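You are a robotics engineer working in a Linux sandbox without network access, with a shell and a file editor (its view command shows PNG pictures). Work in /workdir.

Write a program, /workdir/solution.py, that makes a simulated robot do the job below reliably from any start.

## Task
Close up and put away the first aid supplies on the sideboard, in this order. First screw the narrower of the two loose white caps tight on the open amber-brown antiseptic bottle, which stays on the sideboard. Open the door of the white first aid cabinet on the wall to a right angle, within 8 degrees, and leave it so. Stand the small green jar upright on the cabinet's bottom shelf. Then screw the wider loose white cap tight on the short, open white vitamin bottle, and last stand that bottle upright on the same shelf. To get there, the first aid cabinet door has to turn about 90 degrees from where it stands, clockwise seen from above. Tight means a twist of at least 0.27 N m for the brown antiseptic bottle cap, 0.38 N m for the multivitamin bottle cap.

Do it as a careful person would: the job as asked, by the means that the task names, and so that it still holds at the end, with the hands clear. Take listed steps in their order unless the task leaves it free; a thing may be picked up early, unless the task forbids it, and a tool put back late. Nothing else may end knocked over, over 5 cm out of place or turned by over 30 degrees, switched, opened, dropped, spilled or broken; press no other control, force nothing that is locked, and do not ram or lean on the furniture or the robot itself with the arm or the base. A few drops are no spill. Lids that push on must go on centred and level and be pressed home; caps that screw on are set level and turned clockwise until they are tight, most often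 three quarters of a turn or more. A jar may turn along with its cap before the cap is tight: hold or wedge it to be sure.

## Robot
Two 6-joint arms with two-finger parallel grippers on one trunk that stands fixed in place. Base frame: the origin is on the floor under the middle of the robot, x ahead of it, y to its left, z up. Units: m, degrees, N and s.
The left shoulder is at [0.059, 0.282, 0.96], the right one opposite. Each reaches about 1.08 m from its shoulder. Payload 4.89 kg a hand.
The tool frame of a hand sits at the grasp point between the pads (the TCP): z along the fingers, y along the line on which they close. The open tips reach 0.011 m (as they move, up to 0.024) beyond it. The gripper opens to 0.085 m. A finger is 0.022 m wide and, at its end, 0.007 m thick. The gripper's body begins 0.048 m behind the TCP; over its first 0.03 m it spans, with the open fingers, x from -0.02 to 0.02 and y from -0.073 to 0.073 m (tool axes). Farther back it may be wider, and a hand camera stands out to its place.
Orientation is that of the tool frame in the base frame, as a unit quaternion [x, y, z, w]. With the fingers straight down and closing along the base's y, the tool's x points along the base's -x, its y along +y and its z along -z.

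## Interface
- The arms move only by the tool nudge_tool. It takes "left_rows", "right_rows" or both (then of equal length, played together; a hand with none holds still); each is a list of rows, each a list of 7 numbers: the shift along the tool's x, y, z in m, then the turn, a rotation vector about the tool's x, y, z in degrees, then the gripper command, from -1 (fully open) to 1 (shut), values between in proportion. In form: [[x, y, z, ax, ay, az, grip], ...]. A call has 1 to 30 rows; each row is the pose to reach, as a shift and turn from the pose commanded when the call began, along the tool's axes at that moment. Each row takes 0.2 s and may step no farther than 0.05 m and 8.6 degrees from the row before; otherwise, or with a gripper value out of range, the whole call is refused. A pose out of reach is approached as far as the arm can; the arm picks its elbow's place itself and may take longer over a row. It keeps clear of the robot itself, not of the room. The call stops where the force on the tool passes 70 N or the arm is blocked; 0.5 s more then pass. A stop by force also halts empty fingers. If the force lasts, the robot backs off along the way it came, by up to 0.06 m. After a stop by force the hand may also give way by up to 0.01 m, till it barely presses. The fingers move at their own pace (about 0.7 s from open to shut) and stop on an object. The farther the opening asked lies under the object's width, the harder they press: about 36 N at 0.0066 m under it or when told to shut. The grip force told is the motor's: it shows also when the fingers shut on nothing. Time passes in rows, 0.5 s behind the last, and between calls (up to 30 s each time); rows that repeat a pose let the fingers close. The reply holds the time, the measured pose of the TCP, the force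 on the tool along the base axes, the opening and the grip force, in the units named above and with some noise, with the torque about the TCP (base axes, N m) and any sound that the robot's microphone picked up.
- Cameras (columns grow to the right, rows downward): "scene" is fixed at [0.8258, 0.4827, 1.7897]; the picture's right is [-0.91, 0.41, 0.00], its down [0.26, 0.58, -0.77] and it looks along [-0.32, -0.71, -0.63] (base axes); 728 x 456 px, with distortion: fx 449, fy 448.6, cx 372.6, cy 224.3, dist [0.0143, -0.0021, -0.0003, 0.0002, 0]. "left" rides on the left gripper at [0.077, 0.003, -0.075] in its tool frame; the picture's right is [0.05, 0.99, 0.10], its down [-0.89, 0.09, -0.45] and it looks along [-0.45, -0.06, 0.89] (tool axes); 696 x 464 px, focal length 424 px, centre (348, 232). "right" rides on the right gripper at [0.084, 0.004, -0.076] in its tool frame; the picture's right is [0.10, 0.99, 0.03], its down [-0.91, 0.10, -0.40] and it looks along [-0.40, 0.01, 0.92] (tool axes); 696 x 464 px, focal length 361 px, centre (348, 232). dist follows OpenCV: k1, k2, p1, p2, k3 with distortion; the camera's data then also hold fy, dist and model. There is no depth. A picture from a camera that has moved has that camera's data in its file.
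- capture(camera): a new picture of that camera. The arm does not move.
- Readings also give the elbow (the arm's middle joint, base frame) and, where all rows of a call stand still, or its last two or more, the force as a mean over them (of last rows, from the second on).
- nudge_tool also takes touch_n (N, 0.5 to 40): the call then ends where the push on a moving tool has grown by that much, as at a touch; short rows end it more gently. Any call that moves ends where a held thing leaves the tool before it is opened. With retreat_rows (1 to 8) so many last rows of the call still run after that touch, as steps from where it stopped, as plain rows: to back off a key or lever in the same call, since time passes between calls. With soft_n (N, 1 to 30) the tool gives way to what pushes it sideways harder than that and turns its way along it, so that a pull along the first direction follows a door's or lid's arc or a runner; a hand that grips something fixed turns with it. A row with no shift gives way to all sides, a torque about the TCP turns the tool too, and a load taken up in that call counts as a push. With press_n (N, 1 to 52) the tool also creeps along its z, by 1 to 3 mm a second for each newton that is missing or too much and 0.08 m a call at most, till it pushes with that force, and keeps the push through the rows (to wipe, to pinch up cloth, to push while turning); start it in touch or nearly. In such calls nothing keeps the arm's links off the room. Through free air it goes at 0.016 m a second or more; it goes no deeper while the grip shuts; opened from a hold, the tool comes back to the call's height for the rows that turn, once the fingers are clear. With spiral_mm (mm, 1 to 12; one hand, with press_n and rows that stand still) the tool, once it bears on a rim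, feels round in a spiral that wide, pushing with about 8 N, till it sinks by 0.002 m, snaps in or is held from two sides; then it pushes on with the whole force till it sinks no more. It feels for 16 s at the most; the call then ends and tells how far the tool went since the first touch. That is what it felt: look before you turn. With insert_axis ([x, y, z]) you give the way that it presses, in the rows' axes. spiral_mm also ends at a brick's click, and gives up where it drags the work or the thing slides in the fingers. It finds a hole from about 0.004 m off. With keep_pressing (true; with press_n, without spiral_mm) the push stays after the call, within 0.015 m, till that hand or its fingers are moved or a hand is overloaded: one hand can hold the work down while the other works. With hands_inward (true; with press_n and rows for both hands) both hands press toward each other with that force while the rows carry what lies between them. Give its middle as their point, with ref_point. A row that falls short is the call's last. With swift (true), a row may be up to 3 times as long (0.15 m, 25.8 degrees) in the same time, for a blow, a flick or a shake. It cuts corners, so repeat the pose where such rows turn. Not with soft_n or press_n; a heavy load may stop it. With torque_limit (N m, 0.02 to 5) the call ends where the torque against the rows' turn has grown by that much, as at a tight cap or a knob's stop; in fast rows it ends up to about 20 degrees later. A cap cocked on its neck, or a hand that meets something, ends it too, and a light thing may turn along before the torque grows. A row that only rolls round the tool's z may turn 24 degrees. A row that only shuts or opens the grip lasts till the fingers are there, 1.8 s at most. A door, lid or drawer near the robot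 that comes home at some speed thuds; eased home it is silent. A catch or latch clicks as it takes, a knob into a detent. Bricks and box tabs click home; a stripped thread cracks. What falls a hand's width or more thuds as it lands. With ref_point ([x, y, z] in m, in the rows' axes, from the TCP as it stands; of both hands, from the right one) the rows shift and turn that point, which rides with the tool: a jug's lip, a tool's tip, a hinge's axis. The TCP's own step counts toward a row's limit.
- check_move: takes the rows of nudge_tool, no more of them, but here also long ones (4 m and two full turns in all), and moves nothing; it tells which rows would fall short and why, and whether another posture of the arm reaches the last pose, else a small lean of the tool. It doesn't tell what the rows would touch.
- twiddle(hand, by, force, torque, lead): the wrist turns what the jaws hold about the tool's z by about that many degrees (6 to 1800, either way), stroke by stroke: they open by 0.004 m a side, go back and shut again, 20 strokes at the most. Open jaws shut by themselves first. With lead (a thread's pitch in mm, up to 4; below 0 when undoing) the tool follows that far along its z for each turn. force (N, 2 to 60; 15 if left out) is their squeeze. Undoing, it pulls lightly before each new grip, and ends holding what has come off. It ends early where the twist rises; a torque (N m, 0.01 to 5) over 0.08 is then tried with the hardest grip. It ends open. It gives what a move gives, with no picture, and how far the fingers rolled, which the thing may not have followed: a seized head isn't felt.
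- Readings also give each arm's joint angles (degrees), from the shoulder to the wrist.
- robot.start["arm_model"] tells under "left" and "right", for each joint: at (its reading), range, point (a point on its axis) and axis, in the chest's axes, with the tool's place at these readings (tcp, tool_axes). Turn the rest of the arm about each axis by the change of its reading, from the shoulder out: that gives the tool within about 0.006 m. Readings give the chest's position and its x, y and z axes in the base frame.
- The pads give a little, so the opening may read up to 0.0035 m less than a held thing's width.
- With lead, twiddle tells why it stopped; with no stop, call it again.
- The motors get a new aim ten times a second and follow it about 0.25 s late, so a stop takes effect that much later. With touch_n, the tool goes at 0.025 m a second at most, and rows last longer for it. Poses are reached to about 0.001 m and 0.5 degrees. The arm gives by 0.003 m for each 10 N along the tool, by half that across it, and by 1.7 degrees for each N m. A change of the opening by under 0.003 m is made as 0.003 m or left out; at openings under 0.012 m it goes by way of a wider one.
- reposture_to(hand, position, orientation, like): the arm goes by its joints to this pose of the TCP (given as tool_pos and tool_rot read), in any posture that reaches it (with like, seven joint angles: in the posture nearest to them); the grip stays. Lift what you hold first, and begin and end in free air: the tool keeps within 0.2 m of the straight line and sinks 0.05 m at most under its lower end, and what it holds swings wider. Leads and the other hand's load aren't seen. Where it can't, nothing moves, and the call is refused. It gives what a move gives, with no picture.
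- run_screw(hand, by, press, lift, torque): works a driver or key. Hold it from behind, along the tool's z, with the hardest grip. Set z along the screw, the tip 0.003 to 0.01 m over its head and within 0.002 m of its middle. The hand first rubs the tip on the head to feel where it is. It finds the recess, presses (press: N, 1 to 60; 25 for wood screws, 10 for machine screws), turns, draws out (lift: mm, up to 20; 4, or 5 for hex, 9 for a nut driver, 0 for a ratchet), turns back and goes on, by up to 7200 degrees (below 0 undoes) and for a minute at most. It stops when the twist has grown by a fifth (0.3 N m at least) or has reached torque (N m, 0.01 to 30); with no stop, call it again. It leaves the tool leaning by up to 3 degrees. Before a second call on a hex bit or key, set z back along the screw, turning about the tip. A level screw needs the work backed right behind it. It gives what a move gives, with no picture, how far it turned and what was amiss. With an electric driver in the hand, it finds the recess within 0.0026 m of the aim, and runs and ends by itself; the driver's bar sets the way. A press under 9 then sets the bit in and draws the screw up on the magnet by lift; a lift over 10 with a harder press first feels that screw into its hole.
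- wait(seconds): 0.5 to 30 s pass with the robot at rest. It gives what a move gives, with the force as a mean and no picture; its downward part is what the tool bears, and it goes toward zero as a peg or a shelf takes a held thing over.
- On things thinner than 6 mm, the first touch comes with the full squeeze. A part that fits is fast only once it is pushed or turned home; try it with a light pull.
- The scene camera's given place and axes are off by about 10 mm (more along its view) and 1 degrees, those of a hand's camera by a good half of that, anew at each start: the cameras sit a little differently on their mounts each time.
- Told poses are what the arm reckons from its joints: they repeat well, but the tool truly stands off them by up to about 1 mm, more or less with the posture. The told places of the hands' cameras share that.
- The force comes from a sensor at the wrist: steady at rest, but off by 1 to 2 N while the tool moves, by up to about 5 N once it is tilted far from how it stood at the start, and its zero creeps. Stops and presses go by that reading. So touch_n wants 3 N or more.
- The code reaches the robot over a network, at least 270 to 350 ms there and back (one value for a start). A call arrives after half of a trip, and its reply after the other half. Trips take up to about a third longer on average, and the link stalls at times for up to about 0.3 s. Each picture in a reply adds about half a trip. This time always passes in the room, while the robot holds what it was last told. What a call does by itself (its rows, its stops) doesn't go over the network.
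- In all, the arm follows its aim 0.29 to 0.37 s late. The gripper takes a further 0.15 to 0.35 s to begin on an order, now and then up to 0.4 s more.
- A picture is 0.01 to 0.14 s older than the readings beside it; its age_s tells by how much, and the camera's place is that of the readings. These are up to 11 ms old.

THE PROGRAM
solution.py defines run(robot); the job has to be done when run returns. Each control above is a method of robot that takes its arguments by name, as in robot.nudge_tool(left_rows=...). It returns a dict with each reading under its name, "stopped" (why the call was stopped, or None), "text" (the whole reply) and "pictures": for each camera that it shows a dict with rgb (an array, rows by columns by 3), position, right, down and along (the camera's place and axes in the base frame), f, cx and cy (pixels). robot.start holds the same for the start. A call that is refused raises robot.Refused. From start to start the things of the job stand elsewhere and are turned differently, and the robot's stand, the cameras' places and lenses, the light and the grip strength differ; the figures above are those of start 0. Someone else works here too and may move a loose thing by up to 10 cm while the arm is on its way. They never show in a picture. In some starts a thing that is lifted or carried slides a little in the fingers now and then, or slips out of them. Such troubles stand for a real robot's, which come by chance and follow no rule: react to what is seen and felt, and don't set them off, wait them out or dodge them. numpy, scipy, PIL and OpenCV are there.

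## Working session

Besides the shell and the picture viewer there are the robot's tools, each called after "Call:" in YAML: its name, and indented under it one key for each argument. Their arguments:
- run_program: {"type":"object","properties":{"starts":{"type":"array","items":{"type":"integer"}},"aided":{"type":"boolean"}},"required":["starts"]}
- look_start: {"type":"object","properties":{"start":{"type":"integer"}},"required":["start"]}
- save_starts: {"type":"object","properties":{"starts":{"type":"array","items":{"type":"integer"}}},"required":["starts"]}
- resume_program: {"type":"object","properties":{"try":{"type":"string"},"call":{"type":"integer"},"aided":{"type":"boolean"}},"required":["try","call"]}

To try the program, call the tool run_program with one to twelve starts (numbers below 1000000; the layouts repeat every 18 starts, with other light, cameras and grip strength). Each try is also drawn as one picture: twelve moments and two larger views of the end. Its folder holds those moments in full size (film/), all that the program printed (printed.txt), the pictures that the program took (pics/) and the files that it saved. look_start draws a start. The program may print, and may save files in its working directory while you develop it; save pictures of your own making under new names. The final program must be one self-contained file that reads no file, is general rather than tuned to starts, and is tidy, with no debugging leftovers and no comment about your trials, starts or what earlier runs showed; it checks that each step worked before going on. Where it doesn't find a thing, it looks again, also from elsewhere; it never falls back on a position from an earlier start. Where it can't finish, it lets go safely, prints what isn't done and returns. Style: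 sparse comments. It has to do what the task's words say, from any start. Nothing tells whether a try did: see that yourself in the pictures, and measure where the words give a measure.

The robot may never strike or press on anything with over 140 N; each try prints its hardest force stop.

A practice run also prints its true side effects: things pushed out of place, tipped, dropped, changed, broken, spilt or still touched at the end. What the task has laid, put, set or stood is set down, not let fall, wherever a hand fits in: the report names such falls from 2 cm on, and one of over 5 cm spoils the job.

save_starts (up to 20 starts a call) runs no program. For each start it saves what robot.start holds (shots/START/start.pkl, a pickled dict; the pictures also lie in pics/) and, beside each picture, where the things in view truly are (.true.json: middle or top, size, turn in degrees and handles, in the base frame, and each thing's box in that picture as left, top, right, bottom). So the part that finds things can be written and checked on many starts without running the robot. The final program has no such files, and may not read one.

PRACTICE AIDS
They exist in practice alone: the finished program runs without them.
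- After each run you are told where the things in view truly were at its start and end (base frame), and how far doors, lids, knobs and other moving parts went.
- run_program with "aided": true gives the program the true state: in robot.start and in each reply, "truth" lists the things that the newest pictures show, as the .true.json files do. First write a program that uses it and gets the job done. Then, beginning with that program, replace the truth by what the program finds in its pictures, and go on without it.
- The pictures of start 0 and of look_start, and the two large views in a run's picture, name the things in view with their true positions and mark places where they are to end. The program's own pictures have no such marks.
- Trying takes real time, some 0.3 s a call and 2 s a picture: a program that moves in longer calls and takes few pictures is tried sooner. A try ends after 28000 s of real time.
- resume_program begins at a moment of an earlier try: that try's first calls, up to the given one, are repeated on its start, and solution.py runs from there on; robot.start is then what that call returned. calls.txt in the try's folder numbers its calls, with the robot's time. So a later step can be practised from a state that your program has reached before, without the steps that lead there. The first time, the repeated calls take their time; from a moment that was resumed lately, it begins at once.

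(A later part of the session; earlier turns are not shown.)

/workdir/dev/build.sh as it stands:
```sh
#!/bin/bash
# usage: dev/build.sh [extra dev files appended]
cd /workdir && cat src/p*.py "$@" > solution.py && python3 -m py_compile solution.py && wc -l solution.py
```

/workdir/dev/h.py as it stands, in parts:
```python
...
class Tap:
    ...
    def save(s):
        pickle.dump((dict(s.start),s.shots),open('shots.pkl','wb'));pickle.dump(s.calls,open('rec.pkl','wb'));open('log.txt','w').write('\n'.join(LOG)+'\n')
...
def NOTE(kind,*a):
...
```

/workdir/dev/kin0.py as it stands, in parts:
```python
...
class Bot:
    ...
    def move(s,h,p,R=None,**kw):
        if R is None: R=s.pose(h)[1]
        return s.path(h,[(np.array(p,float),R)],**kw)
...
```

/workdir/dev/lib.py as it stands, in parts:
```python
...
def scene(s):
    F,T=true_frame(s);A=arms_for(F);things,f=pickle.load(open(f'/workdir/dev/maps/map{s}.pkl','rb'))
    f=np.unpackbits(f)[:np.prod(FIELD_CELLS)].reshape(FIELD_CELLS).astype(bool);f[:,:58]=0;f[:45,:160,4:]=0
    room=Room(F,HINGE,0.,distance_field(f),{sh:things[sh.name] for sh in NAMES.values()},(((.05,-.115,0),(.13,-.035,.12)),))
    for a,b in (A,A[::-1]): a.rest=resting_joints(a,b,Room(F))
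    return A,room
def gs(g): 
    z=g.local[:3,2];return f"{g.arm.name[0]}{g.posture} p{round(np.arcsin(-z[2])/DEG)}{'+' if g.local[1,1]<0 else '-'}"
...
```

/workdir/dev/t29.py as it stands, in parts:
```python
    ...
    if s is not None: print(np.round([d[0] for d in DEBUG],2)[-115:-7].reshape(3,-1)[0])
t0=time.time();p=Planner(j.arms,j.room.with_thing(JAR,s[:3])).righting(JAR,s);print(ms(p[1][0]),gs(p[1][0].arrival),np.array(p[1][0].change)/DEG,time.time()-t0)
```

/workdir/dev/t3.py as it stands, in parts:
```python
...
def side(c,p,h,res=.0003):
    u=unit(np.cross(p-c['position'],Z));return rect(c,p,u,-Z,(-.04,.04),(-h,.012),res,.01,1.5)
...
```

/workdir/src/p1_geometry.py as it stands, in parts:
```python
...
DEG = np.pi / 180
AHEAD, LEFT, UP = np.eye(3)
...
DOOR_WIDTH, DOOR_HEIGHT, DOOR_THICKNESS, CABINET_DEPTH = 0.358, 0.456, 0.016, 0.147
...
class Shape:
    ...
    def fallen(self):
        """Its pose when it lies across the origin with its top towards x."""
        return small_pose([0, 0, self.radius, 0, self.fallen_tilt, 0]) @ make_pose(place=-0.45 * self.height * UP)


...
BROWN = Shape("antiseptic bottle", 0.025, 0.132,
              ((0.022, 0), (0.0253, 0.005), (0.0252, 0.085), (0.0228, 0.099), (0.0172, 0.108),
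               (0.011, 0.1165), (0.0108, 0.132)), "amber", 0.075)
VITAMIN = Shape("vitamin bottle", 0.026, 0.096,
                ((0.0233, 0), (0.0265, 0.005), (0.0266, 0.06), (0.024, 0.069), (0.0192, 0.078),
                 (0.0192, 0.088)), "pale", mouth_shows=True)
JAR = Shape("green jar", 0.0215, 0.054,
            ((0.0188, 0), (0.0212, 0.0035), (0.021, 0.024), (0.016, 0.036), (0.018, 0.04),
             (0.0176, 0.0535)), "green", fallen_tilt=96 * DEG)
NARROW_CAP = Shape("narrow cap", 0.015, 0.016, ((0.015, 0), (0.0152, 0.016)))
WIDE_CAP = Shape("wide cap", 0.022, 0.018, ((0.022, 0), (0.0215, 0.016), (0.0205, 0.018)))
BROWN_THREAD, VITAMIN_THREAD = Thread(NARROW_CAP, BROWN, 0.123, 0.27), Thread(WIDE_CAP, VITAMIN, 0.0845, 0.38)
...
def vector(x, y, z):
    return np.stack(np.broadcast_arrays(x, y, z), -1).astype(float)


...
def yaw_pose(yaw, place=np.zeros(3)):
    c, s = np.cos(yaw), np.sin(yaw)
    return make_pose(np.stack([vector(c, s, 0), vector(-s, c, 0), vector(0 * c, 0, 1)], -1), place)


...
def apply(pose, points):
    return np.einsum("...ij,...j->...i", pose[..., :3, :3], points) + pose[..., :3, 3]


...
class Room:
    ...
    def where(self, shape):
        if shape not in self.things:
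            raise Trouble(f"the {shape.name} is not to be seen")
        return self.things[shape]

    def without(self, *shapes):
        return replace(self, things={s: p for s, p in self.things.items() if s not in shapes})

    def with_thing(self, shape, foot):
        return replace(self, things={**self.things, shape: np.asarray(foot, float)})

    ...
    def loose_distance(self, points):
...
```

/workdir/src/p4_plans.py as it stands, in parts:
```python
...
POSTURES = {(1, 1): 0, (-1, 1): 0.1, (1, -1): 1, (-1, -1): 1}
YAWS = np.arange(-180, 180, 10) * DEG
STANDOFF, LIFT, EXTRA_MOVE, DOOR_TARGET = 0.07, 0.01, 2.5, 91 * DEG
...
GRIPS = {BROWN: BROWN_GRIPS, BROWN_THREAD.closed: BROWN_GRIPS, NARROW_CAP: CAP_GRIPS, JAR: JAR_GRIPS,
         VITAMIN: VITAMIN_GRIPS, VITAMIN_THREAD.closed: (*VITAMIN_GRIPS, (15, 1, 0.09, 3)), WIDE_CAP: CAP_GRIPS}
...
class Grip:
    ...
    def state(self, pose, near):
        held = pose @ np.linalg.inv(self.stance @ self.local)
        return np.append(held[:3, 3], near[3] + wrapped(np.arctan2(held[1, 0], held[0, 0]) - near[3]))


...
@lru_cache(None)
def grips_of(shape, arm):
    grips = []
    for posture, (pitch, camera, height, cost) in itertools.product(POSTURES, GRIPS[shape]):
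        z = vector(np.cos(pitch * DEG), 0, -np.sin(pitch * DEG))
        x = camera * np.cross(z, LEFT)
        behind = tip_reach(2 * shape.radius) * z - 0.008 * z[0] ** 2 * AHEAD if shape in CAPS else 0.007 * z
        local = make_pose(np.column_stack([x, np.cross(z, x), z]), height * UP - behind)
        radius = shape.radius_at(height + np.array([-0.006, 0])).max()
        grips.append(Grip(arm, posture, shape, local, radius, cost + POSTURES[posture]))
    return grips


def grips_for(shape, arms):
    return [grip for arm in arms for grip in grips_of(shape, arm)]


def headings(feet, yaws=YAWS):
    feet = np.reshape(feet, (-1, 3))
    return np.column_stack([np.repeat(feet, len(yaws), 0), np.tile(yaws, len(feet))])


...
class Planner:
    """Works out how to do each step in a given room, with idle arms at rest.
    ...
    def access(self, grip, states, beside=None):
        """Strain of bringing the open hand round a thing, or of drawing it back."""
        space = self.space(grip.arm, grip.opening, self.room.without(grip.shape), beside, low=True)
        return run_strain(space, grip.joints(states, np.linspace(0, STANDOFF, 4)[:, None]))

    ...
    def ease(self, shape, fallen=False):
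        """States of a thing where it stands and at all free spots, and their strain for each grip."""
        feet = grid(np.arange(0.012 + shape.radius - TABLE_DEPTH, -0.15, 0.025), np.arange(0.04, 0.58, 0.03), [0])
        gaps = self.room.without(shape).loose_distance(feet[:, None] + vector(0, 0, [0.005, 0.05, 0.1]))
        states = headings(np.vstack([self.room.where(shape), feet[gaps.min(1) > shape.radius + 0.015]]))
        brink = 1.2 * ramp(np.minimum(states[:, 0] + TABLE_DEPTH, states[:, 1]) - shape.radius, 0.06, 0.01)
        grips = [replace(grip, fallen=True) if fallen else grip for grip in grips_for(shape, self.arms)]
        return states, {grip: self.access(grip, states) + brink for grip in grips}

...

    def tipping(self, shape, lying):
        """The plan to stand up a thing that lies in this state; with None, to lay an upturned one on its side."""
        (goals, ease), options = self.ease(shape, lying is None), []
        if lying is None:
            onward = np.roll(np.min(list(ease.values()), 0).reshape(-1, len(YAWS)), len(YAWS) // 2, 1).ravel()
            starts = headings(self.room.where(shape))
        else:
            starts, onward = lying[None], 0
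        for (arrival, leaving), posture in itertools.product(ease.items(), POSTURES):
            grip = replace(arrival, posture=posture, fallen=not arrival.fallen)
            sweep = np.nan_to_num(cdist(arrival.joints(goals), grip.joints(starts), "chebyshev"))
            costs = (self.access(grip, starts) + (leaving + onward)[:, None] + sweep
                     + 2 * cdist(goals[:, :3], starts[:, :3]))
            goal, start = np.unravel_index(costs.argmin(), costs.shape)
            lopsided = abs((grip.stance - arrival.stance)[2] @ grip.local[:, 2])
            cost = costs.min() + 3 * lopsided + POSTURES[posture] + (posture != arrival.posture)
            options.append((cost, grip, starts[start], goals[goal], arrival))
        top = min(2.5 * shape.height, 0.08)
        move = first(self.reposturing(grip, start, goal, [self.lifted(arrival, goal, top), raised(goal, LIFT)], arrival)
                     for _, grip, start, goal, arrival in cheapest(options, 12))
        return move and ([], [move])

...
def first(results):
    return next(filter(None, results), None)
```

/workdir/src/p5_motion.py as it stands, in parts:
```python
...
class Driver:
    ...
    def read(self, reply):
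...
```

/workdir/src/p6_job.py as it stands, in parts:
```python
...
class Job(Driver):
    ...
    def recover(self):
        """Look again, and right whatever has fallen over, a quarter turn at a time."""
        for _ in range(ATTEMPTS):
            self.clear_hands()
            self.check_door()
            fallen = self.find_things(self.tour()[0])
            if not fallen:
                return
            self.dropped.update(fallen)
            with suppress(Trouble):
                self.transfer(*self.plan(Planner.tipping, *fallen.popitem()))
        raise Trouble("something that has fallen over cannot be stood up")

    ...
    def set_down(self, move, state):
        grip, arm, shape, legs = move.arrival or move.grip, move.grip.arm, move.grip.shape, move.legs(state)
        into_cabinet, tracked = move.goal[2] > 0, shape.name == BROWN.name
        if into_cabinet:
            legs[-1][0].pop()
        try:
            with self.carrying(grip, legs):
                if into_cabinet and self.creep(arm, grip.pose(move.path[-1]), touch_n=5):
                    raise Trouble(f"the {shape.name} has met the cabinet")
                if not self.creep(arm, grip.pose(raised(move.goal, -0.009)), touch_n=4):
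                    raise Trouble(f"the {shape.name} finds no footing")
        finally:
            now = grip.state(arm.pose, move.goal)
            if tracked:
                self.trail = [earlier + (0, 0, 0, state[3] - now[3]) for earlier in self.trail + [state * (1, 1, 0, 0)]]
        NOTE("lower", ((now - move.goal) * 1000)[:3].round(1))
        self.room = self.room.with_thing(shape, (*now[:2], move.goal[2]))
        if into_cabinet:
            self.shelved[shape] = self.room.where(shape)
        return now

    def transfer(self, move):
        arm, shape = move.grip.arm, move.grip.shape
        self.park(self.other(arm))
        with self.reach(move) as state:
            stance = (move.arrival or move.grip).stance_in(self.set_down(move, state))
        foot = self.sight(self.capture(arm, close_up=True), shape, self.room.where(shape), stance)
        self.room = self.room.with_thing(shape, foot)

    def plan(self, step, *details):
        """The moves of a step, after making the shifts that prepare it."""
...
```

```bash
cd /workdir && cat dev/h.py; echo ------; cat dev/e9.py; echo ------; cat dev/e11.py; echo -----; cat dev/mk.sh; echo -----; cat dev/lib.py | head -40; echo ----; grep -l "tipping" dev/t*.py
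```

```text
import pickle,time,traceback,io,glob,os
np.set_printoptions(precision=4,suppress=True,linewidth=200)
TRUE={BROWN.name:'brown antiseptic bottle',VITAMIN.name:'multivitamin bottle',JAR.name:'green balm jar',NARROW_CAP.name:'brown antiseptic bottle cap',WIDE_CAP.name:'multivitamin bottle cap'}
STD=('tool_pos','tool_rot','_force','_torque','_width','joint angles','elbow','chest','pictures','text','truth','clock','joints allow','so far','stopped in row','mean force')
class Tap:
    def __init__(s,r): s.r=r;s.start=r.start;s.Refused=r.Refused;s.truth={};s.shots=[];s.last=r.start;s.note(r.start);s.n=0;s.loud=False;s.calls={}
    def note(s,o):
        t=o.get('truth') or []
        for x in (t['things'] if isinstance(t,dict) else t): s.truth[x['name']]=x
        if 'left_tool_pos' in o: s.last=o
        return o
    def __getattr__(s,k):
        f=getattr(s.r,k)
        def g(**a):
            try: o=s.note(f(**a))
            except s.Refused as e: say('# after',s.n,'REFUSED',k,np.round(a.get('like',0)),str(e)[:300],loud=True);raise
            s.n+=1;s.calls[s.n]=(k,a,{q:v for q,v in o.items() if q not in('pictures','text','truth')});x={q:str(v).split('; the commanded')[0] for q,v in o.items() if v is not None and not any(w in q for w in STD)}
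            if x and (s.loud or not any(w in x.get('stopped','') for w in('as was asked','it sank and','amount asked')) or len(x)>1+('it sank' in x['stopped'])): say('#',s.n,k,x,loud=True)
            return o
        return g
    def capture(s,camera):
        s.n+=1;o=s.note(s.r.capture(camera=camera));p=dict(o['pictures'][camera]);p.update(n=s.n,cam=camera,read={k:v for k,v in s.last.items() if k not in('pictures','text','truth','arm_model')},truth=dict(s.truth));s.shots.append(p);return o
    def save(s):
        pickle.dump((dict(s.start),s.shots),open('shots.pkl','wb'));pickle.dump(s.calls,open('rec.pkl','wb'));open('log.txt','w').write('\n'.join(LOG)+'\n')
def true_foot(job,shape):
    t=job.robot.truth.get(TRUE[shape.name])
    if t: return apply(job.room.robot,np.array([*t['centre'][:2],t['foot_top_z'][0]])),t.get('tilt'),t.get('yaw')
    return np.full(3,np.nan),None,None
LOG=[]
def say(*a,loud=False):
    t=' '.join(' '.join(str(x).split()) for x in a);LOG.append(t)
    if loud: print(t[:160])
def NOTE(kind,*a):
    if kind=='sight':
        job,view,shape,pose,agr,foot=a;tf,tilt,_=true_foot(job,shape);job.robot.shots[-1].update(shape=shape.name,foot=foot,closed=shape.height)
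        wood=max(colour_score([view],replace(s,colour='wood',coloured_from=0),f[None])[0][0] for s,f in job.room.things.items())
        say(f'sight #{job.robot.n} {shape.name} agr {agr:.2f} wood {wood:.2f} off',((pose[:3,3]-foot)*1e3).round(1),'err',((pose[:3,3]-tf)*1e3).round(1),tilt)
    elif kind=='trouble': say('TROUBLE #',a[0].robot.n,str(a[1])[:200],loud=True);keep(a[0],f't{a[0].robot.n}')
    elif kind=='things': say('things',[(s.name[:4],(f*1e3).round().astype(int).tolist(),) for s,f in a[0].room.things.items()])
    elif kind=='held':
        job,g=a
        if not job.robot.truth: return say('held #',job.robot.n,g.arm.width)
        job.capture(g.arm);job.robot.shots[-1].update(held=g.shape.name,closed=g.shape.height,local=g.local);tf,tilt,_=true_foot(job,g.shape)
        say('held #',job.robot.n,(apply(g.local@np.linalg.inv(g.arm.pose),tf)*1e3).round(1),tilt,g.arm.width)
    elif kind=='plan': say('plan',ps(a[0]))
    else: say(kind,*a)
def gs(g):
    z=g.local[:3,2];return f"{g.arm.name[0]}{tuple(g.posture)} p{round(np.arcsin(-z[2])/DEG)}{'+' if g.local[1,1]<0 else '-'}"
def lean(m): return '' if m.change is None else ' lean%d'%max(np.arccos((m.grip.arm.forward(np.linspace(a,b,30))@np.linalg.inv(m.grip.local))[:,2,2].clip(-1,1)).max()/DEG for a,b in zip(m.change,m.change[1:]))
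def ms(m): return f"{gs(m.grip)}{lean(m)} y{round(m.start[3]/DEG)}>{round(m.goal[3]/DEG)} {m.goal[:2].round(2)} d{np.linalg.norm((m.goal-m.start)[:2]):.2f}"
def ps(p): return 'NONE' if p is None else ' | '.join(['S:'+ms(m) for m in p[0]]+[ms(m) for m in p[1]])
SHAPES={'B':BROWN,'V':VITAMIN,'J':JAR,'n':NARROW_CAP,'w':WIDE_CAP,'Bc':BROWN_THREAD.closed,'Vc':VITAMIN_THREAD.closed}
def keep(job,name,**more):
    class P(pickle.Pickler):
        def persistent_id(s,o):
            if isinstance(o,Shape): return 'S'+[k for k,v in SHAPES.items() if v==o][0]
            if isinstance(o,Thread): return 'CBROWN_THREAD' if o==BROWN_THREAD else 'CVITAMIN_THREAD'
            if isinstance(o,Arm): return 'A'+o.name
            if isinstance(o,type) and o in (Room,Grip,Move,Swing): return 'C'+o.__name__
    room=replace(job.room,clutter=None if job.room.clutter is None else np.packbits(job.room.clutter<0))
    with open(name+'.pkl','wb') as f: P(f).dump(dict(room=room,arms=[dict(a.__dict__) for a in job.arms],job={k:v for k,v in job.__dict__.items() if k not in('robot','arms','views','room')},more=more))
    say('kept',name,'call',job.robot.n,'t',round(job.robot.last['clock']))
def restore(job,path):
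    class U(pickle.Unpickler):
        def persistent_load(s,k): return SHAPES[k[1:]] if k[0]=='S' else job.arms[k=='Aright'] if k[0]=='A' else globals()[k[1:]]
    d=U(open(path,'rb')).load();r=d['room'];job.__dict__.update(d['job'])
    job.room=replace(r,clutter=None if r.clutter is None else distance_field(np.unpackbits(r.clutter)[:np.prod(FIELD_CELLS)].reshape(FIELD_CELLS).astype(bool)))
    for a,x in zip(job.arms,d['arms']): a.__dict__.update(x)
    return d['more']
def resumed(robot,path):
    robot=Tap(robot);j=Job.__new__(Job);j.robot=robot;j.arms=[Arm('left',[.06,.42,.96]),Arm('right',[.06,-.42,.96])];j.views=[]
    more=restore(j,'/workdir/runs/'+path);j.read(robot.start);return robot,j,more
------

def run(robot):
    robot=Tap(robot);j=Job(robot);ok='FAILED'
    try:
        for k,(name,step) in enumerate(j.steps()):
            j.attempt(step);keep(j,f'k{k}')
        ok='DONE'
    except Exception: LOG.append(traceback.format_exc());print(''.join(traceback.format_exc().splitlines(True)[-1:]))
    finally: robot.save()
    print(ok,k,'cpu',round(time.process_time()))
------

def run(robot):
    robot,j,more=resumed(robot,'047_start434/k0.pkl');ok='FAILED';k=None
    for a,v in dict(dropped=set(),tours=1).items(): j.__dict__.setdefault(a,v)
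    try:
        
        for k,(name,step) in list(enumerate(j.steps()))[1:2+1]:
            j.attempt(step);keep(j,f'k{k}')
        ok='DONE'
    except Exception: LOG.append(traceback.format_exc());print(''.join(traceback.format_exc().splitlines(True)[-3:]))
    finally: robot.save()
    print(ok,k,'cpu',round(time.process_time()))
-----
#!/bin/bash
# usage: mk.sh RUN/state.pkl firststep laststep 'python prelude'
cat > /workdir/dev/e11.py <<F

def run(robot):
    robot,j,more=resumed(robot,'$1');ok='FAILED';k=None
    for a,v in dict(dropped=set(),tours=1).items(): j.__dict__.setdefault(a,v)
    try:
        $4
        for k,(name,step) in list(enumerate(j.steps()))[$2:$3+1]:
            j.attempt(step);keep(j,f'k{k}')
        ok='DONE'
    except Exception: LOG.append(traceback.format_exc());print(''.join(traceback.format_exc().splitlines(True)[-3:]))
    finally: robot.save()
    print(ok,k,'cpu',round(time.process_time()))
F
/workdir/dev/build.sh dev/h.py dev/e11.py
-----
import sys,pickle,json,time,glob,os
sys.path.insert(0,'/workdir/dev')
from mont import mont
for _f in sorted(glob.glob('/workdir/src/p*.py')): exec(compile(open(_f).read(),_f,'exec'))
np.set_printoptions(precision=4,suppress=True,linewidth=200)
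def start(s): return pickle.load(open(f'/workdir/shots/{s}/start.pkl','rb'))
HINGE=np.array([-.147,.429,.322])
def true_frame(s):
    "pose of robot base in room frame"
    T={t['name']:t for t in json.load(open(f'/workdir/shots/{s%18}/pics/000_scene.true.json'))['things']}
    d=T['first aid cabinet door'];v=np.array(d['handles'][0])-d['pivot'];yaw=np.arctan2(v[1],v[0])+94.65*DEG
    W=yaw_pose(yaw,[*d['pivot'][:2],T['green balm jar']['foot_top_z'][0]])@make_pose(place=-HINGE*[1,1,0])
    return np.linalg.inv(W),T
def arms_for(F):
    A=[Arm('left',[.06,.42,.96]),Arm('right',[.06,-.42,.96])]
    for a in A: a.base=F@a.base_on_robot
    return A
NAMES={'brown antiseptic bottle':BROWN,'multivitamin bottle':VITAMIN,'green balm jar':JAR,'brown antiseptic bottle cap':NARROW_CAP,'multivitamin bottle cap':WIDE_CAP}
def survey_file(s): return f'/workdir/runs/{"012" if s==6 or s>8 else "010"}_start{s}/shots.pkl'
class Stub:
    def __init__(s,st): s.start=st
def load(f,cls=None):
    st,shots=pickle.load(open(f,'rb'))[:2];d=(cls or Driver)(Stub(st));d.move_frame(find_sideboard(d.views));d.truth={}
    for p in shots:
        d.read(p['read']);d.views.append(d.as_view(d.arms[p['cam']=='right'],p));d.truth.update(p['truth'])
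    d.shots=shots
    return d
def exact_frame(d):
    T=d.truth;x=T['first aid cabinet door'];v=np.array(x['handles'][0])-x['pivot'];yaw=np.arctan2(v[1],v[0])+(94.65+x['now'])*DEG
    return np.linalg.inv(yaw_pose(yaw,[*x['pivot'][:2],T['brown antiseptic bottle']['foot_top_z'][0]])@make_pose(place=-HINGE*[1,1,0]))
def survey(s,cls=None):
    d=load(survey_file(s),cls);m,R=pickle.load(open(f'/tmp/cal{s}.pkl','rb'));d.mounts=m;d.move_frame(d.room.robot@np.linalg.inv(R));d.views=d.views[2:]
    d.woods=wood_tones(d.views);[d.place(v) for v in d.views]
    d.true={NAMES[n]:apply(R,np.array(t['centre']))*[1,1,0] for n,t in d.truth.items() if n in NAMES}
    return d
def crop(v,pts,size=380,pad=14,gain=1.5,dots=True):
    px=v.project(pts);c=(px.min(0)+px.max(0))/2;h=np.ptp(px,axis=0).max()/2+pad;k=size/2/h
    M=np.array([[k,0,size/2-k*c[0]],[0,k,size/2-k*c[1]]]);im=cv2.warpAffine(np.clip(v.rgb*float(gain),0,255).astype(np.uint8),M,(size,size),flags=cv2.INTER_CUBIC)
    if dots:
        for p in px: cv2.circle(im,tuple(np.rint((M[:,:2]@p+M[:,2])*4).astype(int).tolist()),3,(255,0,255),-1,cv2.LINE_AA,2)
----
dev/t52.py
```

```bash
cd /workdir && cat runs/051_start500005/pics/148_left.json | tr -d ' \n' | cut -c1-700; echo; sed -n 1,80p src/p2_pictures.py; echo -----; cat dev/t52.py; echo ----; cat dev/mont.py
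```

```text
{"position":[0.5927,0.4691,1.2562],"right":[0.066,0.9901,-0.124],"down":[0.8608,0.0064,0.5088],"along":[0.5046,-0.1403,-0.8519],"f":371.7,"cx":348.0,"cy":232.0,"age_s":0.052}



# ---------------------------------------------------------------- pictures

class View:
    """A picture together with the pose of its camera in the room."""

    def __init__(self, camera, picture, robot_balls):
        self.camera, self.rgb, self.robot_balls = camera, np.asarray(picture["rgb"], np.uint8), robot_balls
        self.focal, self.centre = picture["f"], np.array([picture["cx"], picture["cy"]]) - 0.5
        axes = np.column_stack([picture[k] for k in ("right", "down", "along")])
        self.told = make_pose(Rotation.from_matrix(axes).as_matrix(), picture["position"])
        self.pose = self.wood = self.unmasked = None

    def place(self, robot, mount, wood):
        """Set the camera's pose and its tones of the wood, and mask what the robot may hide."""
        self.pose, self.wood = robot @ self.told @ mount, wood
        self.unmasked = np.ones(self.rgb.shape[:2], np.float32)
        return self.mask(apply(robot, self.robot_balls[0]), self.robot_balls[1])

    def mask(self, centres, radii):
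        turn = np.linspace(0, 2 * np.pi, 16)[:, None]
        for centre, radius in zip(centres, radii + 0.001):
            way = centre - self.eye
            if way @ self.pose[:3, 2] > 0.01 and np.linalg.norm(way) > 1.1 * radius:
                across = unit(np.cross(way, self.pose[:3, 0]))
                wide = radius / np.sqrt(1 - radius ** 2 / (way @ way))
                rim = centre + wide * (np.cos(turn) * across + np.sin(turn) * unit(np.cross(way, across)))
                cv2.fillPoly(self.unmasked, [np.clip(self.project(rim), -9999, 9999).astype(np.int32)], 0)
        return self

    @property
    def eye(self):
        return self.pose[:3, 3]

    def project(self, points):
        local = (points - self.eye) @ self.pose[:3, :3]
        return self.centre + self.focal * local[..., :2] / np.maximum(local[..., 2:], 1e-4)

    def rays(self, pixels, pose=None):
        flat = (pixels - self.centre) / self.focal
        return unit(vector(flat[..., 0], flat[..., 1], 1)) @ (self.pose if pose is None else pose)[:3, :3].T

    def sees(self, pixels):
        return sample(self.unmasked, pixels) > 0.99

    @cached_property
    def tones(self):
        """Logarithms of brightness, of red over green and of blue over green."""
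        r, g, b = cv2.split(np.log(cv2.GaussianBlur(self.rgb.astype(np.float32), (0, 0), 0.8) + 4))
        return cv2.merge([(r + g + b) / 3, r - g, b - g])

    @cached_property
    def colours(self):
        """How well each pixel fits each colour, judged against the wood to cancel the light."""
        light, red, blue = cv2.split(cv2.GaussianBlur(self.tones, (0, 0), 0.8) - self.wood)
        pale, warm = 1.7 * blue - 3.8 * red, red - blue
        green = ramp(-red - blue, 0.45, 0.8) * ramp(-red, 0.3, 0.45)
        grey = ramp(pale, 0.45, 0.75) * (1 - green)
        return {"wood": ramp(pale, 0.38, 0.24) * ramp(warm, 0.25, 0.18) * ramp(light, 0.55, 0.4), "green": green,
                "white": grey * ramp(light, -0.3, 0.4), "pale": grey * ramp(light, -0.9, -0.2),
                "amber": ramp(warm, 0.25, 0.42) * ramp(red, 0, 0.1)}

    @cached_property
    def features(self):
        light = self.tones[..., 0] - cv2.GaussianBlur(self.tones[..., 0], (0, 0), 12)
        finder = cv2.SIFT_create(2500, contrastThreshold=0.012, enable_precise_upscale=True)
        points, looks = finder.detectAndCompute((128 + 127 * np.tanh(2.5 * light)).astype(np.uint8),
                                                self.unmasked.astype(np.uint8))
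        if looks is None:
            return np.zeros((2, 2)), np.zeros((2, 128))
        return np.array([p.pt for p in points]), np.sqrt(looks / looks.sum(1, keepdims=True))


def sample(image, pixels):
    """Interpolated values of an image at any array of (column, row); zero outside."""
    flat = np.clip(np.nan_to_num(pixels), -9, 9999).reshape(-1, 2).astype(np.float32)
    padded = np.pad(flat, ((0, 1000 - len(flat) % 1000), (0, 0))).reshape(-1, 1000, 2)
    values = cv2.remap(image, padded, None, cv2.INTER_LINEAR)
    return values.reshape((-1,) + image.shape[2:])[:len(flat)].reshape(pixels.shape[:-1] + image.shape[2:])
-----
from lib import *
from multiprocessing import Pool
def one(s):
    A,room=scene(s);out=[];rng=np.random.default_rng(s)
    for cap,door in ((NARROW_CAP,0),(WIDE_CAP,DOOR_TARGET)):
        r=replace(room,door=door);r=r.without(JAR) if door else r
        while True:
            f=vector(rng.uniform(-.38,-.15),rng.uniform(.1,.45),0)
            if r.without(cap).loose_distance(f+.01*UP)>cap.radius+.005: break
        r=r.with_thing(cap,f);t=time.process_time();p=Planner(A,r).tipping(cap,None);txt=f'{f[:2].round(2)} '
        if p:
            m=p[1][0];txt+=f'{gs(m.grip)}{"" if m.arrival.posture==m.grip.posture else "*"} n{len(m.change)}';p=Planner(A,r.with_thing(cap,m.goal[:3])).tipping(cap,m.goal+(0,0,0,np.pi))
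            if p: m=p[1][0];txt+=f' > {gs(m.grip)}{"" if m.arrival.posture==m.grip.posture else "*"} n{len(m.change)}'
        out.append(txt+('' if p else ' NONE')+f' {time.process_time()-t:.0f}s')
    return f'{s} '+' | '.join(out)
if __name__=='__main__':
    for l in Pool(2).map(one,range(18)): print(l)
----
import sys,pickle,numpy as np
from PIL import Image, ImageDraw
def mont(ims,out,cols=2,labels=None,scale=1):
    ims=[Image.fromarray(i) if isinstance(i,np.ndarray) else Image.open(i).convert('RGB') for i in ims]
    if scale!=1: ims=[i.resize((int(i.width*scale),int(i.height*scale)),Image.LANCZOS) for i in ims]
    w=max(i.width for i in ims);h=max(i.height for i in ims)
    W=Image.new('RGB',(w*cols,h*((len(ims)+cols-1)//cols)))
    for k,i in enumerate(ims):
        ImageDraw.Draw(i).text((4,4),str(labels[k] if labels else k),fill=(255,255,0));W.paste(i,((k%cols)*w,(k//cols)*h))
    W.save(out)
if __name__=='__main__':
    mont(sys.argv[4:],sys.argv[1],int(sys.argv[2]),[a.split('/')[-1] for a in sys.argv[4:]],float(sys.argv[3]))
```

```bash
cd /workdir && python3 -c "
from PIL import Image, ImageDraw
fs=['runs/051_start500005/pics/'+n+'.png' for n in '104_left 113_left 134_right 145_right 148_left 151_left 154_left 158_left 161_right 163_right 165_right 168_right'.split()]
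W=Image.new('RGB',(464*3,309*4))
for i,f in enumerate(fs):
    m=Image.open(f).convert('RGB').resize((464,309)).point(lambda v:min(255,int(v*1.4))); ImageDraw.Draw(m).text((3,3),f.split('/')[-1],fill=(255,255,0)); W.paste(m,((i%3)*464,(i//3)*309))
W.save('dev/sheet5.png')
"
```

```text
(no output)
```

View /workdir/dev/sheet5.png

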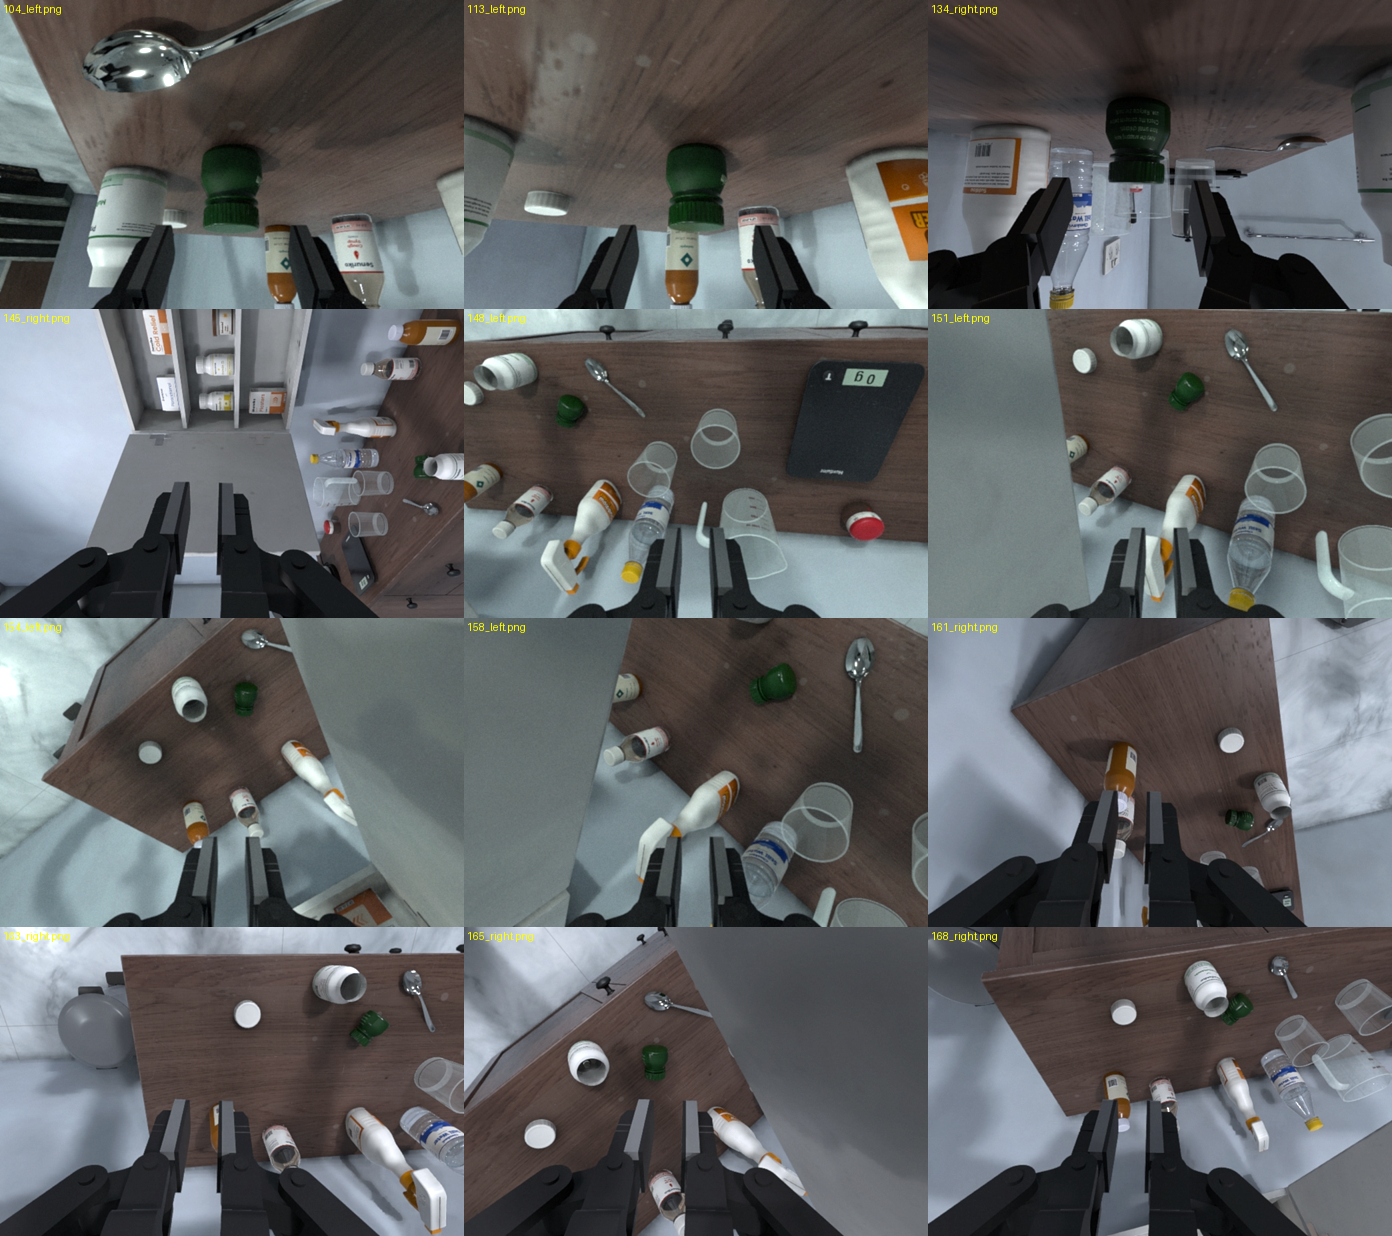

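```bash
cd /workdir && sed -n 41,80p dev/lib.py | cut -c1-260; cat > dev/t56.py <<'E'
from lib import *
from multiprocessing import Pool
STEP=getattr(Planner,'righting',Planner.tipping)
def chain(A,r,shape,st):
    txt='';
    for k in range(3):
        p=first(STEP(Planner(A,r.with_thing(shape,st[:3])),shape,st) for _ in range(2))
        if not p: return txt+'NONE'
        m=p[1][0];txt+=gs(m.grip)+('' if m.arrival.posture==m.grip.posture else '*')
        if not m.arrival.fallen: return txt
        st=m.goal;txt+=' > '
    return txt+'LOOP'
def one(s):
    A,room=scene(s%18);out=[];rng=np.random.default_rng(s)
    Vc,Bc=VITAMIN_THREAD.closed,BROWN_THREAD.closed
    r0=room.without(BROWN,NARROW_CAP).with_thing(Bc,room.things[BROWN])
    r1=replace(r0,door=DOOR_TARGET);r2=r1.without(JAR,VITAMIN,WIDE_CAP)
    for shape,r in ((JAR,r1),(Vc,r2),(Bc,r0)):
        while True:
            f=vector(rng.uniform(-.37,-.14),rng.uniform(.1,.48),0);y=rng.uniform(-np.pi,np.pi)
            e=apply(yaw_pose(y,f),np.outer([-.3,0,.4],AHEAD)*shape.height)
            if r.without(shape).loose_distance(e+.02*UP).min()>shape.radius+.005: break
        if s==1 and shape is JAR:
            f=apply(room.robot,np.array([.723,.164,0]))*(1,1,0);d=room.robot[:3,:3]@[.017,-.014,0];y=np.arctan2(d[1],d[0])
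        t=time.process_time();out.append(f'{f[:2].round(2)} {round(y/DEG)} '+chain(A,r,shape,np.append(f,y))+f' {time.process_time()-t:.0f}s')
    return f'{s} '+' | '.join(out)
if __name__=='__main__':
    L=Pool(2).map(one,range(int(sys.argv[1]),int(sys.argv[2])),1)
    for l in L: print(l.replace(', ',',').replace('  ',' '))
    print([sum('NONE' in l.split('|')[k] or 'LOOP' in l.split('|')[k] for l in L) for k in range(3)])
E
cd dev && OMP_NUM_THREADS=1 OPENBLAS_NUM_THREADS=1 timeout 560 python3 t56.py 0 18
```

```text
    return im
def feet(s): F=pickle.load(open(f'/tmp/feet{s}.pkl','rb'));return {sh:F[sh.name] for sh in NAMES.values()}
def scene(s):
    F,T=true_frame(s);A=arms_for(F);things,f=pickle.load(open(f'/workdir/dev/maps/map{s}.pkl','rb'))
    f=np.unpackbits(f)[:np.prod(FIELD_CELLS)].reshape(FIELD_CELLS).astype(bool);f[:,:58]=0;f[:45,:160,4:]=0
    room=Room(F,HINGE,0.,distance_field(f),{sh:things[sh.name] for sh in NAMES.values()},(((.05,-.115,0),(.13,-.035,.12)),))
    for a,b in (A,A[::-1]): a.rest=resting_joints(a,b,Room(F))
    return A,room
def gs(g): 
    z=g.local[:3,2];return f"{g.arm.name[0]}{g.posture} p{round(np.arcsin(-z[2])/DEG)}{'+' if g.local[1,1]<0 else '-'}"
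def ms(m): return 'NONE' if m is None else f"{gs(m.grip)} y{round(m.start[3]/DEG)}>{round(m.goal[3]/DEG)} {m.goal[:2].round(2)} d{np.linalg.norm((m.goal-m.start)[:2]):.2f} n{len(m.path)} z{max([p[2] for p in m.path]+[0]):.2f}"
exec(open('/workdir/dev/h.py').read().replace('def ms(','def ms2(').replace('def ps(','def ps2('))
def revive(path):
    j=Job.__new__(Job);j.arms=arms_for(np.eye(4));j.views=[];j.more=restore(j,'/workdir/runs/'+path);return j
def shots_of(j,run):
    out={}
    for p in pickle.load(open(f'/workdir/runs/{run}/shots.pkl','rb'))[1]:
        j.read(p['read']);v=j.as_view(j.arms[p['cam']=='right'],p,'shape' in p or 'held' in p);v.p=p;v.tool=j.arms[p['cam']=='right'].pose;out[p['n']]=v
        v.true={n:apply(j.room.robot,np.array([*p['truth'][k]['centre'][:2],p['truth'][k]['foot_top_z'][0]])) for n,k in TRUE.items() if k in p['truth']}
    return out
def why(sp,q):
    if not np.isfinite(q).all(): return 'ik'
    own=tool_balls(sp.width);c,r=sp.arm.balls(q,own if sp.load is None else np.vstack([own,sp.load]));R=sp.room
    G={f'box{i}':box_distance(c,*b) for i,b in enumerate(R.boxes)};G.update(loose=R.loose_distance(c),trunk=R.trunk_distance(c)-.01,door=R.door_distance(c,R.door))
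    if sp.other is not None: G['other']=(cdist(c,sp.other[0])-sp.other[1]).min(1)-GUARD
    k=min(G,key=lambda k:(G[k]-r).min());return f'{k}/b{(G[k]-r).argmin()}:{(G[k]-r).min()*1e3:.0f}'
0 [-0.22 0.2 ] -165 r(-1,1) p29- 5s | [-0.37 0.41] 149 l(1,1) p36- 6s | [-0.17 0.11] 83 NONE 8s
1 [-0.3  0.41] -37 NONE 9s | [-0.15 0.22] -28 NONE 11s | [-0.18 0.26] 18 NONE 9s
2 [-0.35 0.33] 82 NONE 10s | [-0.33 0.12] -81 r(1,1) p36- 6s | [-0.22 0.31] -126 l(1,1) p35- 5s
3 [-0.24 0.14] -24 NONE 10s | [-0.26 0.16] 84 r(1,1) p25+ 7s | [-0.21 0.21] -179 r(1,1) p35- 5s
4 [-0.35 0.33] -44 r(1,1) p37- 6s | [-0.19 0.17] 134 r(1,1) p25+ 6s | [-0.33 0.33] 74 l(1,1) p24+ 5s
5 [-0.18 0.41] 6 NONE 12s | [-0.3  0.12] -42 r(1,1) p36- 7s | [-0.14 0.35] -96 NONE 11s
6 [-0.25 0.23] -47 NONE 8s | [-0.21 0.23] 65 NONE 9s | [-0.37 0.47] 118 NONE 36s
7 [-0.23 0.44] 99 NONE 9s | [-0.32 0.21] 134 r(1,1) p28- 7s | [-0.37 0.41] 107 r(1,1) p35- 5s
8 [-0.27 0.24] -141 l(1,1) p37- 7s | [-0.26 0.19] -87 r(1,1) p36- 6s | [-0.34 0.24] -78 r(1,1) p35- 5s
9 [-0.17 0.21] 37 NONE 10s | [-0.19 0.37] 150 NONE 12s | [-0.27 0.28] -157 l(1,1) p35- 6s
10 [-0.15 0.18] 118 NONE 8s | [-0.34 0.29] -131 r(1,1) p36- 4s | [-0.21 0.42] -27 NONE 8s
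11 [-0.34 0.29] 37 NONE 13s | [-0.36 0.16] 154 r(1,1) p36- 7s | [-0.19 0.35] 4 NONE 11s
12 [-0.33 0.23] -97 r(1,1) p37- 6s | [-0.22 0.14] 143 r(1,1) p36- 7s | [-0.17 0.1 ] 15 NONE 11s
13 [-0.23 0.1 ] 148 r(1,1) p29- 5s | [-0.14 0.21] 113 r(1,1) p24- 7s | [-0.18 0.29] -91 NONE 9s
14 [-0.18 0.24] 73 NONE 11s | [-0.17 0.34] 17 NONE 14s | [-0.19 0.37] -12 NONE 10s
15 [-0.21 0.41] -56 NONE 11s | [-0.36 0.32] -127 r(1,1) p36- 7s | [-0.2  0.23] -15 NONE 11s
16 [-0.24 0.26] -146 r(1,1) p37- 6s | [-0.19 0.17] 70 NONE 13s | [-0.28 0.21] 164 r(1,1) p24+ 6s
17 [-0.18 0.16] 21 NONE 12s | [-0.29 0.18] -41 r(1,1) p15+ 8s | [-0.37 0.2 ] 37 r(1,1) p24+ 6s
[12, 5, 10]
```

```bash
cd /workdir && cp -r src dev/src_051 && python3 - <<'P'
def sub(f,a,b):
    s=open(f).read();assert s.count(a)==1,(f,a,s.count(a));open(f,'w').write(s.replace(a,b))
f='src/p4_plans.py'
sub(f,'''def grips_of(shape, arm):
    grips = []
    for posture, (pitch, camera, height, cost) in itertools.product(POSTURES, GRIPS[shape]):
''','''def grips_of(shape, arm, fallen=False):
    """A fallen thing can also be taken from the side of its foot, though not stood up that way."""
    grips, ways = [], list(GRIPS[shape])
    if fallen:
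        ways += itertools.product(range(-60, 15, 18), (1, -1), [0.42 * shape.height], [np.inf])
    for posture, (pitch, camera, height, cost) in itertools.product(POSTURES, ways):
''')
sub(f,"radius, cost + POSTURES[posture]))","radius, cost + POSTURES[posture], fallen))")
sub(f,'''def grips_for(shape, arms):
    return [grip for arm in arms for grip in grips_of(shape, arm)]''','''def grips_for(shape, arms, fallen=False):
    return [grip for arm in arms for grip in grips_of(shape, arm, fallen)]''')
sub(f,'''        grips = [replace(grip, fallen=True) if fallen else grip for grip in grips_for(shape, self.arms)]
        return states, {grip: self.access(grip, states) + brink for grip in grips}''',
'''        return states, {grip: self.access(grip, states) + brink for grip in grips_for(shape, self.arms, fallen)}''')
sub(f,'''    def tipping(self, shape, lying):
        """The plan to stand up a thing that lies in this state; with None, to lay an upturned one on its side."""
        (goals, ease), options = self.ease(shape, lying is None), []
        if lying is None:
            onward = np.roll(np.min(list(ease.values()), 0).reshape(-1, len(YAWS)), len(YAWS) // 2, 1).ravel()
            starts = headings(self.room.where(shape))
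        else:
            starts, onward = lying[None], 0
        for (arrival, leaving), posture in itertools.product(ease.items(), POSTURES):
            grip = replace(arrival, posture=posture, fallen=not arrival.fallen)
''','''    def righting(self, shape, lying):
        """The plan to stand up a thing that lies in this state, or else to lay it where that can be done."""
        return (lying is not None and self.tipping(shape, lying, False)) or self.tipping(shape, lying, True)

    def tipping(self, shape, lying, on_side):
        """The plan to set a thing upright or on its side. It lies in the state given or, with None, is upturned."""
        (goals, ease), options, onward = self.ease(shape, on_side), [], 0
        starts = headings(self.room.where(shape)) if lying is None else lying[None]
        if on_side:
            onward = np.min([costs + POSTURES[grip.posture] for grip, costs in ease.items() if grip.cost < np.inf], 0)
        if lying is None:
            onward = np.roll(onward.reshape(-1, len(YAWS)), len(YAWS) // 2, 1).ravel()
        for (arrival, leaving), posture in itertools.product(ease.items(), POSTURES):
            grip = replace(arrival, posture=posture, fallen=lying is not None)
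''')
f='src/p6_job.py'
sub(f,'''            with suppress(Trouble):
                self.transfer(*self.plan(Planner.tipping, *fallen.popitem()))''','''            moves = self.plan(Planner.righting, *fallen.popitem())
            with suppress(Trouble):
                self.transfer(*moves)''')
sub(f,"fallen over, a quarter turn at a time.","fallen over, one move at a time.")
P
cd dev && OMP_NUM_THREADS=1 OPENBLAS_NUM_THREADS=1 timeout 575 python3 t56.py 0 18
```

```text
(no output)
```

```bash
cd /workdir/dev && pkill -f t56.py; sed -i 's/L=Pool(2).map(one,range(int(sys.argv\[1\]),int(sys.argv\[2\])),1)/L=[]/; s/for l in L: print(l.replace(.*$/for l in Pool(2).imap(one,eval(sys.argv[1])): L.append(l);print(l.replace(", ",",").replace("  "," "),flush=True)/' t56.py && tail -4 t56.py && (OMP_NUM_THREADS=1 OPENBLAS_NUM_THREADS=1 nohup python3 t56.py 'range(18)' > /tmp/t56.out 2>&1 &) ; sleep 560; cat /tmp/t56.out; free -m | head -2
```

```text
if __name__=='__main__':
    L=[]
    for l in Pool(2).imap(one,eval(sys.argv[1])): L.append(l);print(l.replace(", ",",").replace("  "," "),flush=True)
    print([sum('NONE' in l.split('|')[k] or 'LOOP' in l.split('|')[k] for l in L) for k in range(3)])
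0 [-0.22 0.2 ] -165 r(-1,1) p29- 6s | [-0.37 0.41] 149 l(1,1) p36- 7s | [-0.17 0.11] 83 r(1,1) p-24+ > r(1,1) p35- 24s
1 [-0.3  0.41] -37 l(1,1) p-42+ > r(1,1) p21+ 23s | [-0.15 0.22] -28 r(1,1) p-24- > r(1,1) p8+ 27s | [-0.18 0.26] 18 r(1,1) p-24- > l(1,1) p-24+ > l(1,1) p-24+ > LOOP 60s
2 [-0.35 0.33] 82 r(1,1) p-6+ > l(1,1) p37- 28s | [-0.33 0.12] -81 r(1,1) p36- 7s | [-0.22 0.31] -126 l(1,1) p35- 5s
3 [-0.24 0.14] -24 r(1,1) p-6+ > r(1,1) p29- 23s | [-0.26 0.16] 84 r(1,1) p25+ 6s | [-0.21 0.21] -179 r(1,1) p35- 5s
4 [-0.35 0.33] -44 r(1,1) p37- 6s | [-0.19 0.17] 134 r(1,1) p25+ 6s | [-0.33 0.33] 74 l(1,1) p24+ 5s
5 [-0.18 0.41] 6 l(1,1) p-60+ > l(1,1) p21+ 35s | [-0.3  0.12] -42 r(1,1) p36- 7s | [-0.14 0.35] -96 NONE 45s
6 [-0.25 0.23] -47 NONE 27s | [-0.21 0.23] 65 NONE 30s | [-0.37 0.47] 118 l(1,1) p-24+ > l(1,1) p22- 31s
7 [-0.23 0.44] 99 r(1,1) p-24+ > l(1,1) p37- 25s | [-0.32 0.21] 134 r(1,1) p36- 5s | [-0.37 0.41] 107 r(1,1) p35- 5s
8 [-0.27 0.24] -141 l(1,1) p37- 7s | [-0.26 0.19] -87 r(1,1) p36- 6s | [-0.34 0.24] -78 r(1,1) p35- 5s
9 [-0.17 0.21] 37 NONE 36s | [-0.19 0.37] 150 NONE 43s | [-0.27 0.28] -157 l(1,1) p35- 6s
10 [-0.15 0.18] 118 NONE 26s | [-0.34 0.29] -131 r(1,1) p36- 4s | [-0.21 0.42] -27 l(1,1) p-24+ > l(1,1) p-24+ > l(1,1) p-24+ > LOOP 56s
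11 [-0.34 0.29] 37 r(1,1) p-6- > l(1,1) p37- 29s | [-0.36 0.16] 154 r(1,1) p36- 7s | [-0.19 0.35] 4 r(1,1) p-24+ > r(1,1) p24+ 30s
12 [-0.33 0.23] -97 r(1,1) p37- 6s | [-0.22 0.14] 143 r(1,1) p36- 6s | [-0.17 0.1 ] 15 r(1,1) p-24- > l(1,1) p-24+ > l(1,1) p-24+ > LOOP 64s
13 [-0.23 0.1 ] 148 r(1,1) p29- 5s | [-0.14 0.21] 113 r(1,1) p24- 7s | [-0.18 0.29] -91 NONE 34s
14 [-0.18 0.24] 73 r(1,1) p-24+ > l(1,1) p29- 27s | [-0.17 0.34] 17 r(1,1) p-42- > r(1,1) p8+ 31s | [-0.19 0.37] -12 r(1,1) p-24+ > r(1,1) p-24+ > r(1,1) p-24+ > LOOP 63s
15 [-0.21 0.41] -56 NONE 36s | [-0.36 0.32] -127 r(1,1) p36- 7s | [-0.2  0.23] -15 l(1,1) p-42- > l(1,1) p-42- > l(1,1) p-42- > LOOP 63s
               total        used        free      shared  buff/cache   available
Mem:            3984         706        3234          13         278        3278
```

```bash
cd /workdir && sleep 45; tail -3 /tmp/t56.out; pkill -f t56.py; python3 - <<'P'
def sub(f,a,b):
    s=open(f).read();assert s.count(a)==1,(f,a,s.count(a));open(f,'w').write(s.replace(a,b))
f='src/p4_plans.py'
sub(f,"[0.42 * shape.height], [np.inf])","[0.42 * shape.height], [0])")
sub(f,'''            onward = np.min([costs + POSTURES[grip.posture] for grip, costs in ease.items() if grip.cost < np.inf], 0)
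''','''            onward = np.min([self.access(replace(grip, fallen=True), goals) + standing.min() + POSTURES[grip.posture]
                             for grip, standing in self.ease(shape, False)[1].items()], 0)
''')
f='src/p6_job.py'
sub(f,'''                self.trail = [earlier + (0, 0, 0, state[3] - now[3]) for earlier in self.trail + [state * (1, 1, 0, 0)]]
        NOTE("lower", ((now - move.goal) * 1000)[:3].round(1))
        self.room = self.room.with_thing(shape, (*now[:2], move.goal[2]))
        if into_cabinet:
            self.shelved[shape] = self.room.where(shape)
        return now
''','''                self.trail = [earlier + (0, 0, 0, state[3] - now[3]) for earlier in self.trail + [state * (1, 1, 0, 0)]]
            if (now[:3] > self.room.hinge + (DOOR_THICKNESS, -DOOR_WIDTH, -0.01)).all():
                self.shelved[shape] = foot
        NOTE("lower", ((now - move.goal) * 1000)[:3].round(1))
        self.room = self.room.with_thing(shape, foot)
        return now
''')
sub(f,'''            now = grip.state(arm.pose, move.goal)
            if tracked:''','''            now = grip.state(arm.pose, move.goal)
            foot = vector(*now[:2], move.goal[2])
            if tracked:''')
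P
cd dev && (OMP_NUM_THREADS=1 OPENBLAS_NUM_THREADS=1 nohup python3 t56.py '[1,10,12,14,15,3]' > /tmp/t56b.out 2>&1 &) ; sleep 300; cat /tmp/t56b.out
```

```text
16 [-0.24 0.26] -146 r(1,1) p37- 6s | [-0.19 0.17] 70 r(1,1) p-60+ > r(1,1) p15+ 28s | [-0.28 0.21] 164 r(1,1) p24+ 6s
17 [-0.18 0.16] 21 r(1,1) p-42- > r(1,1) p29- 25s | [-0.29 0.18] -41 r(1,1) p15+ 7s | [-0.37 0.2 ] 37 r(1,1) p24+ 5s
[4, 2, 7]
1 [-0.3  0.41] -37 l(1,1) p-42+ > r(1,1) p21+ 25s | [-0.15 0.22] -28 r(1,1) p-24- > r(1,1) p8+ 29s | [-0.18 0.26] 18 r(1,1) p-24- > l(1,1) p-24+ > l(1,1) p-24+ > LOOP 88s
10 [-0.15 0.18] 118 NONE 32s | [-0.34 0.29] -131 r(1,1) p36- 4s | [-0.21 0.42] -27 l(1,1) p-24+ > l(1,1) p-24+ > l(-1,1) p-24+ > LOOP 72s
12 [-0.33 0.23] -97 r(1,1) p37- 5s | [-0.22 0.14] 143 r(1,1) p36- 6s | [-0.17 0.1 ] 15 r(1,1) p-24- > l(1,1) p-24+ > l(1,1) p-24+ > LOOP 79s
14 [-0.18 0.24] 73 r(1,1) p-24+ > l(1,1) p29- 29s | [-0.17 0.34] 17 r(1,1) p-42- > r(1,1) p8+ 37s | [-0.19 0.37] -12 r(1,1) p-24+ > r(1,1) p-24+ > r(1,1) p-24+ > LOOP 79s
```

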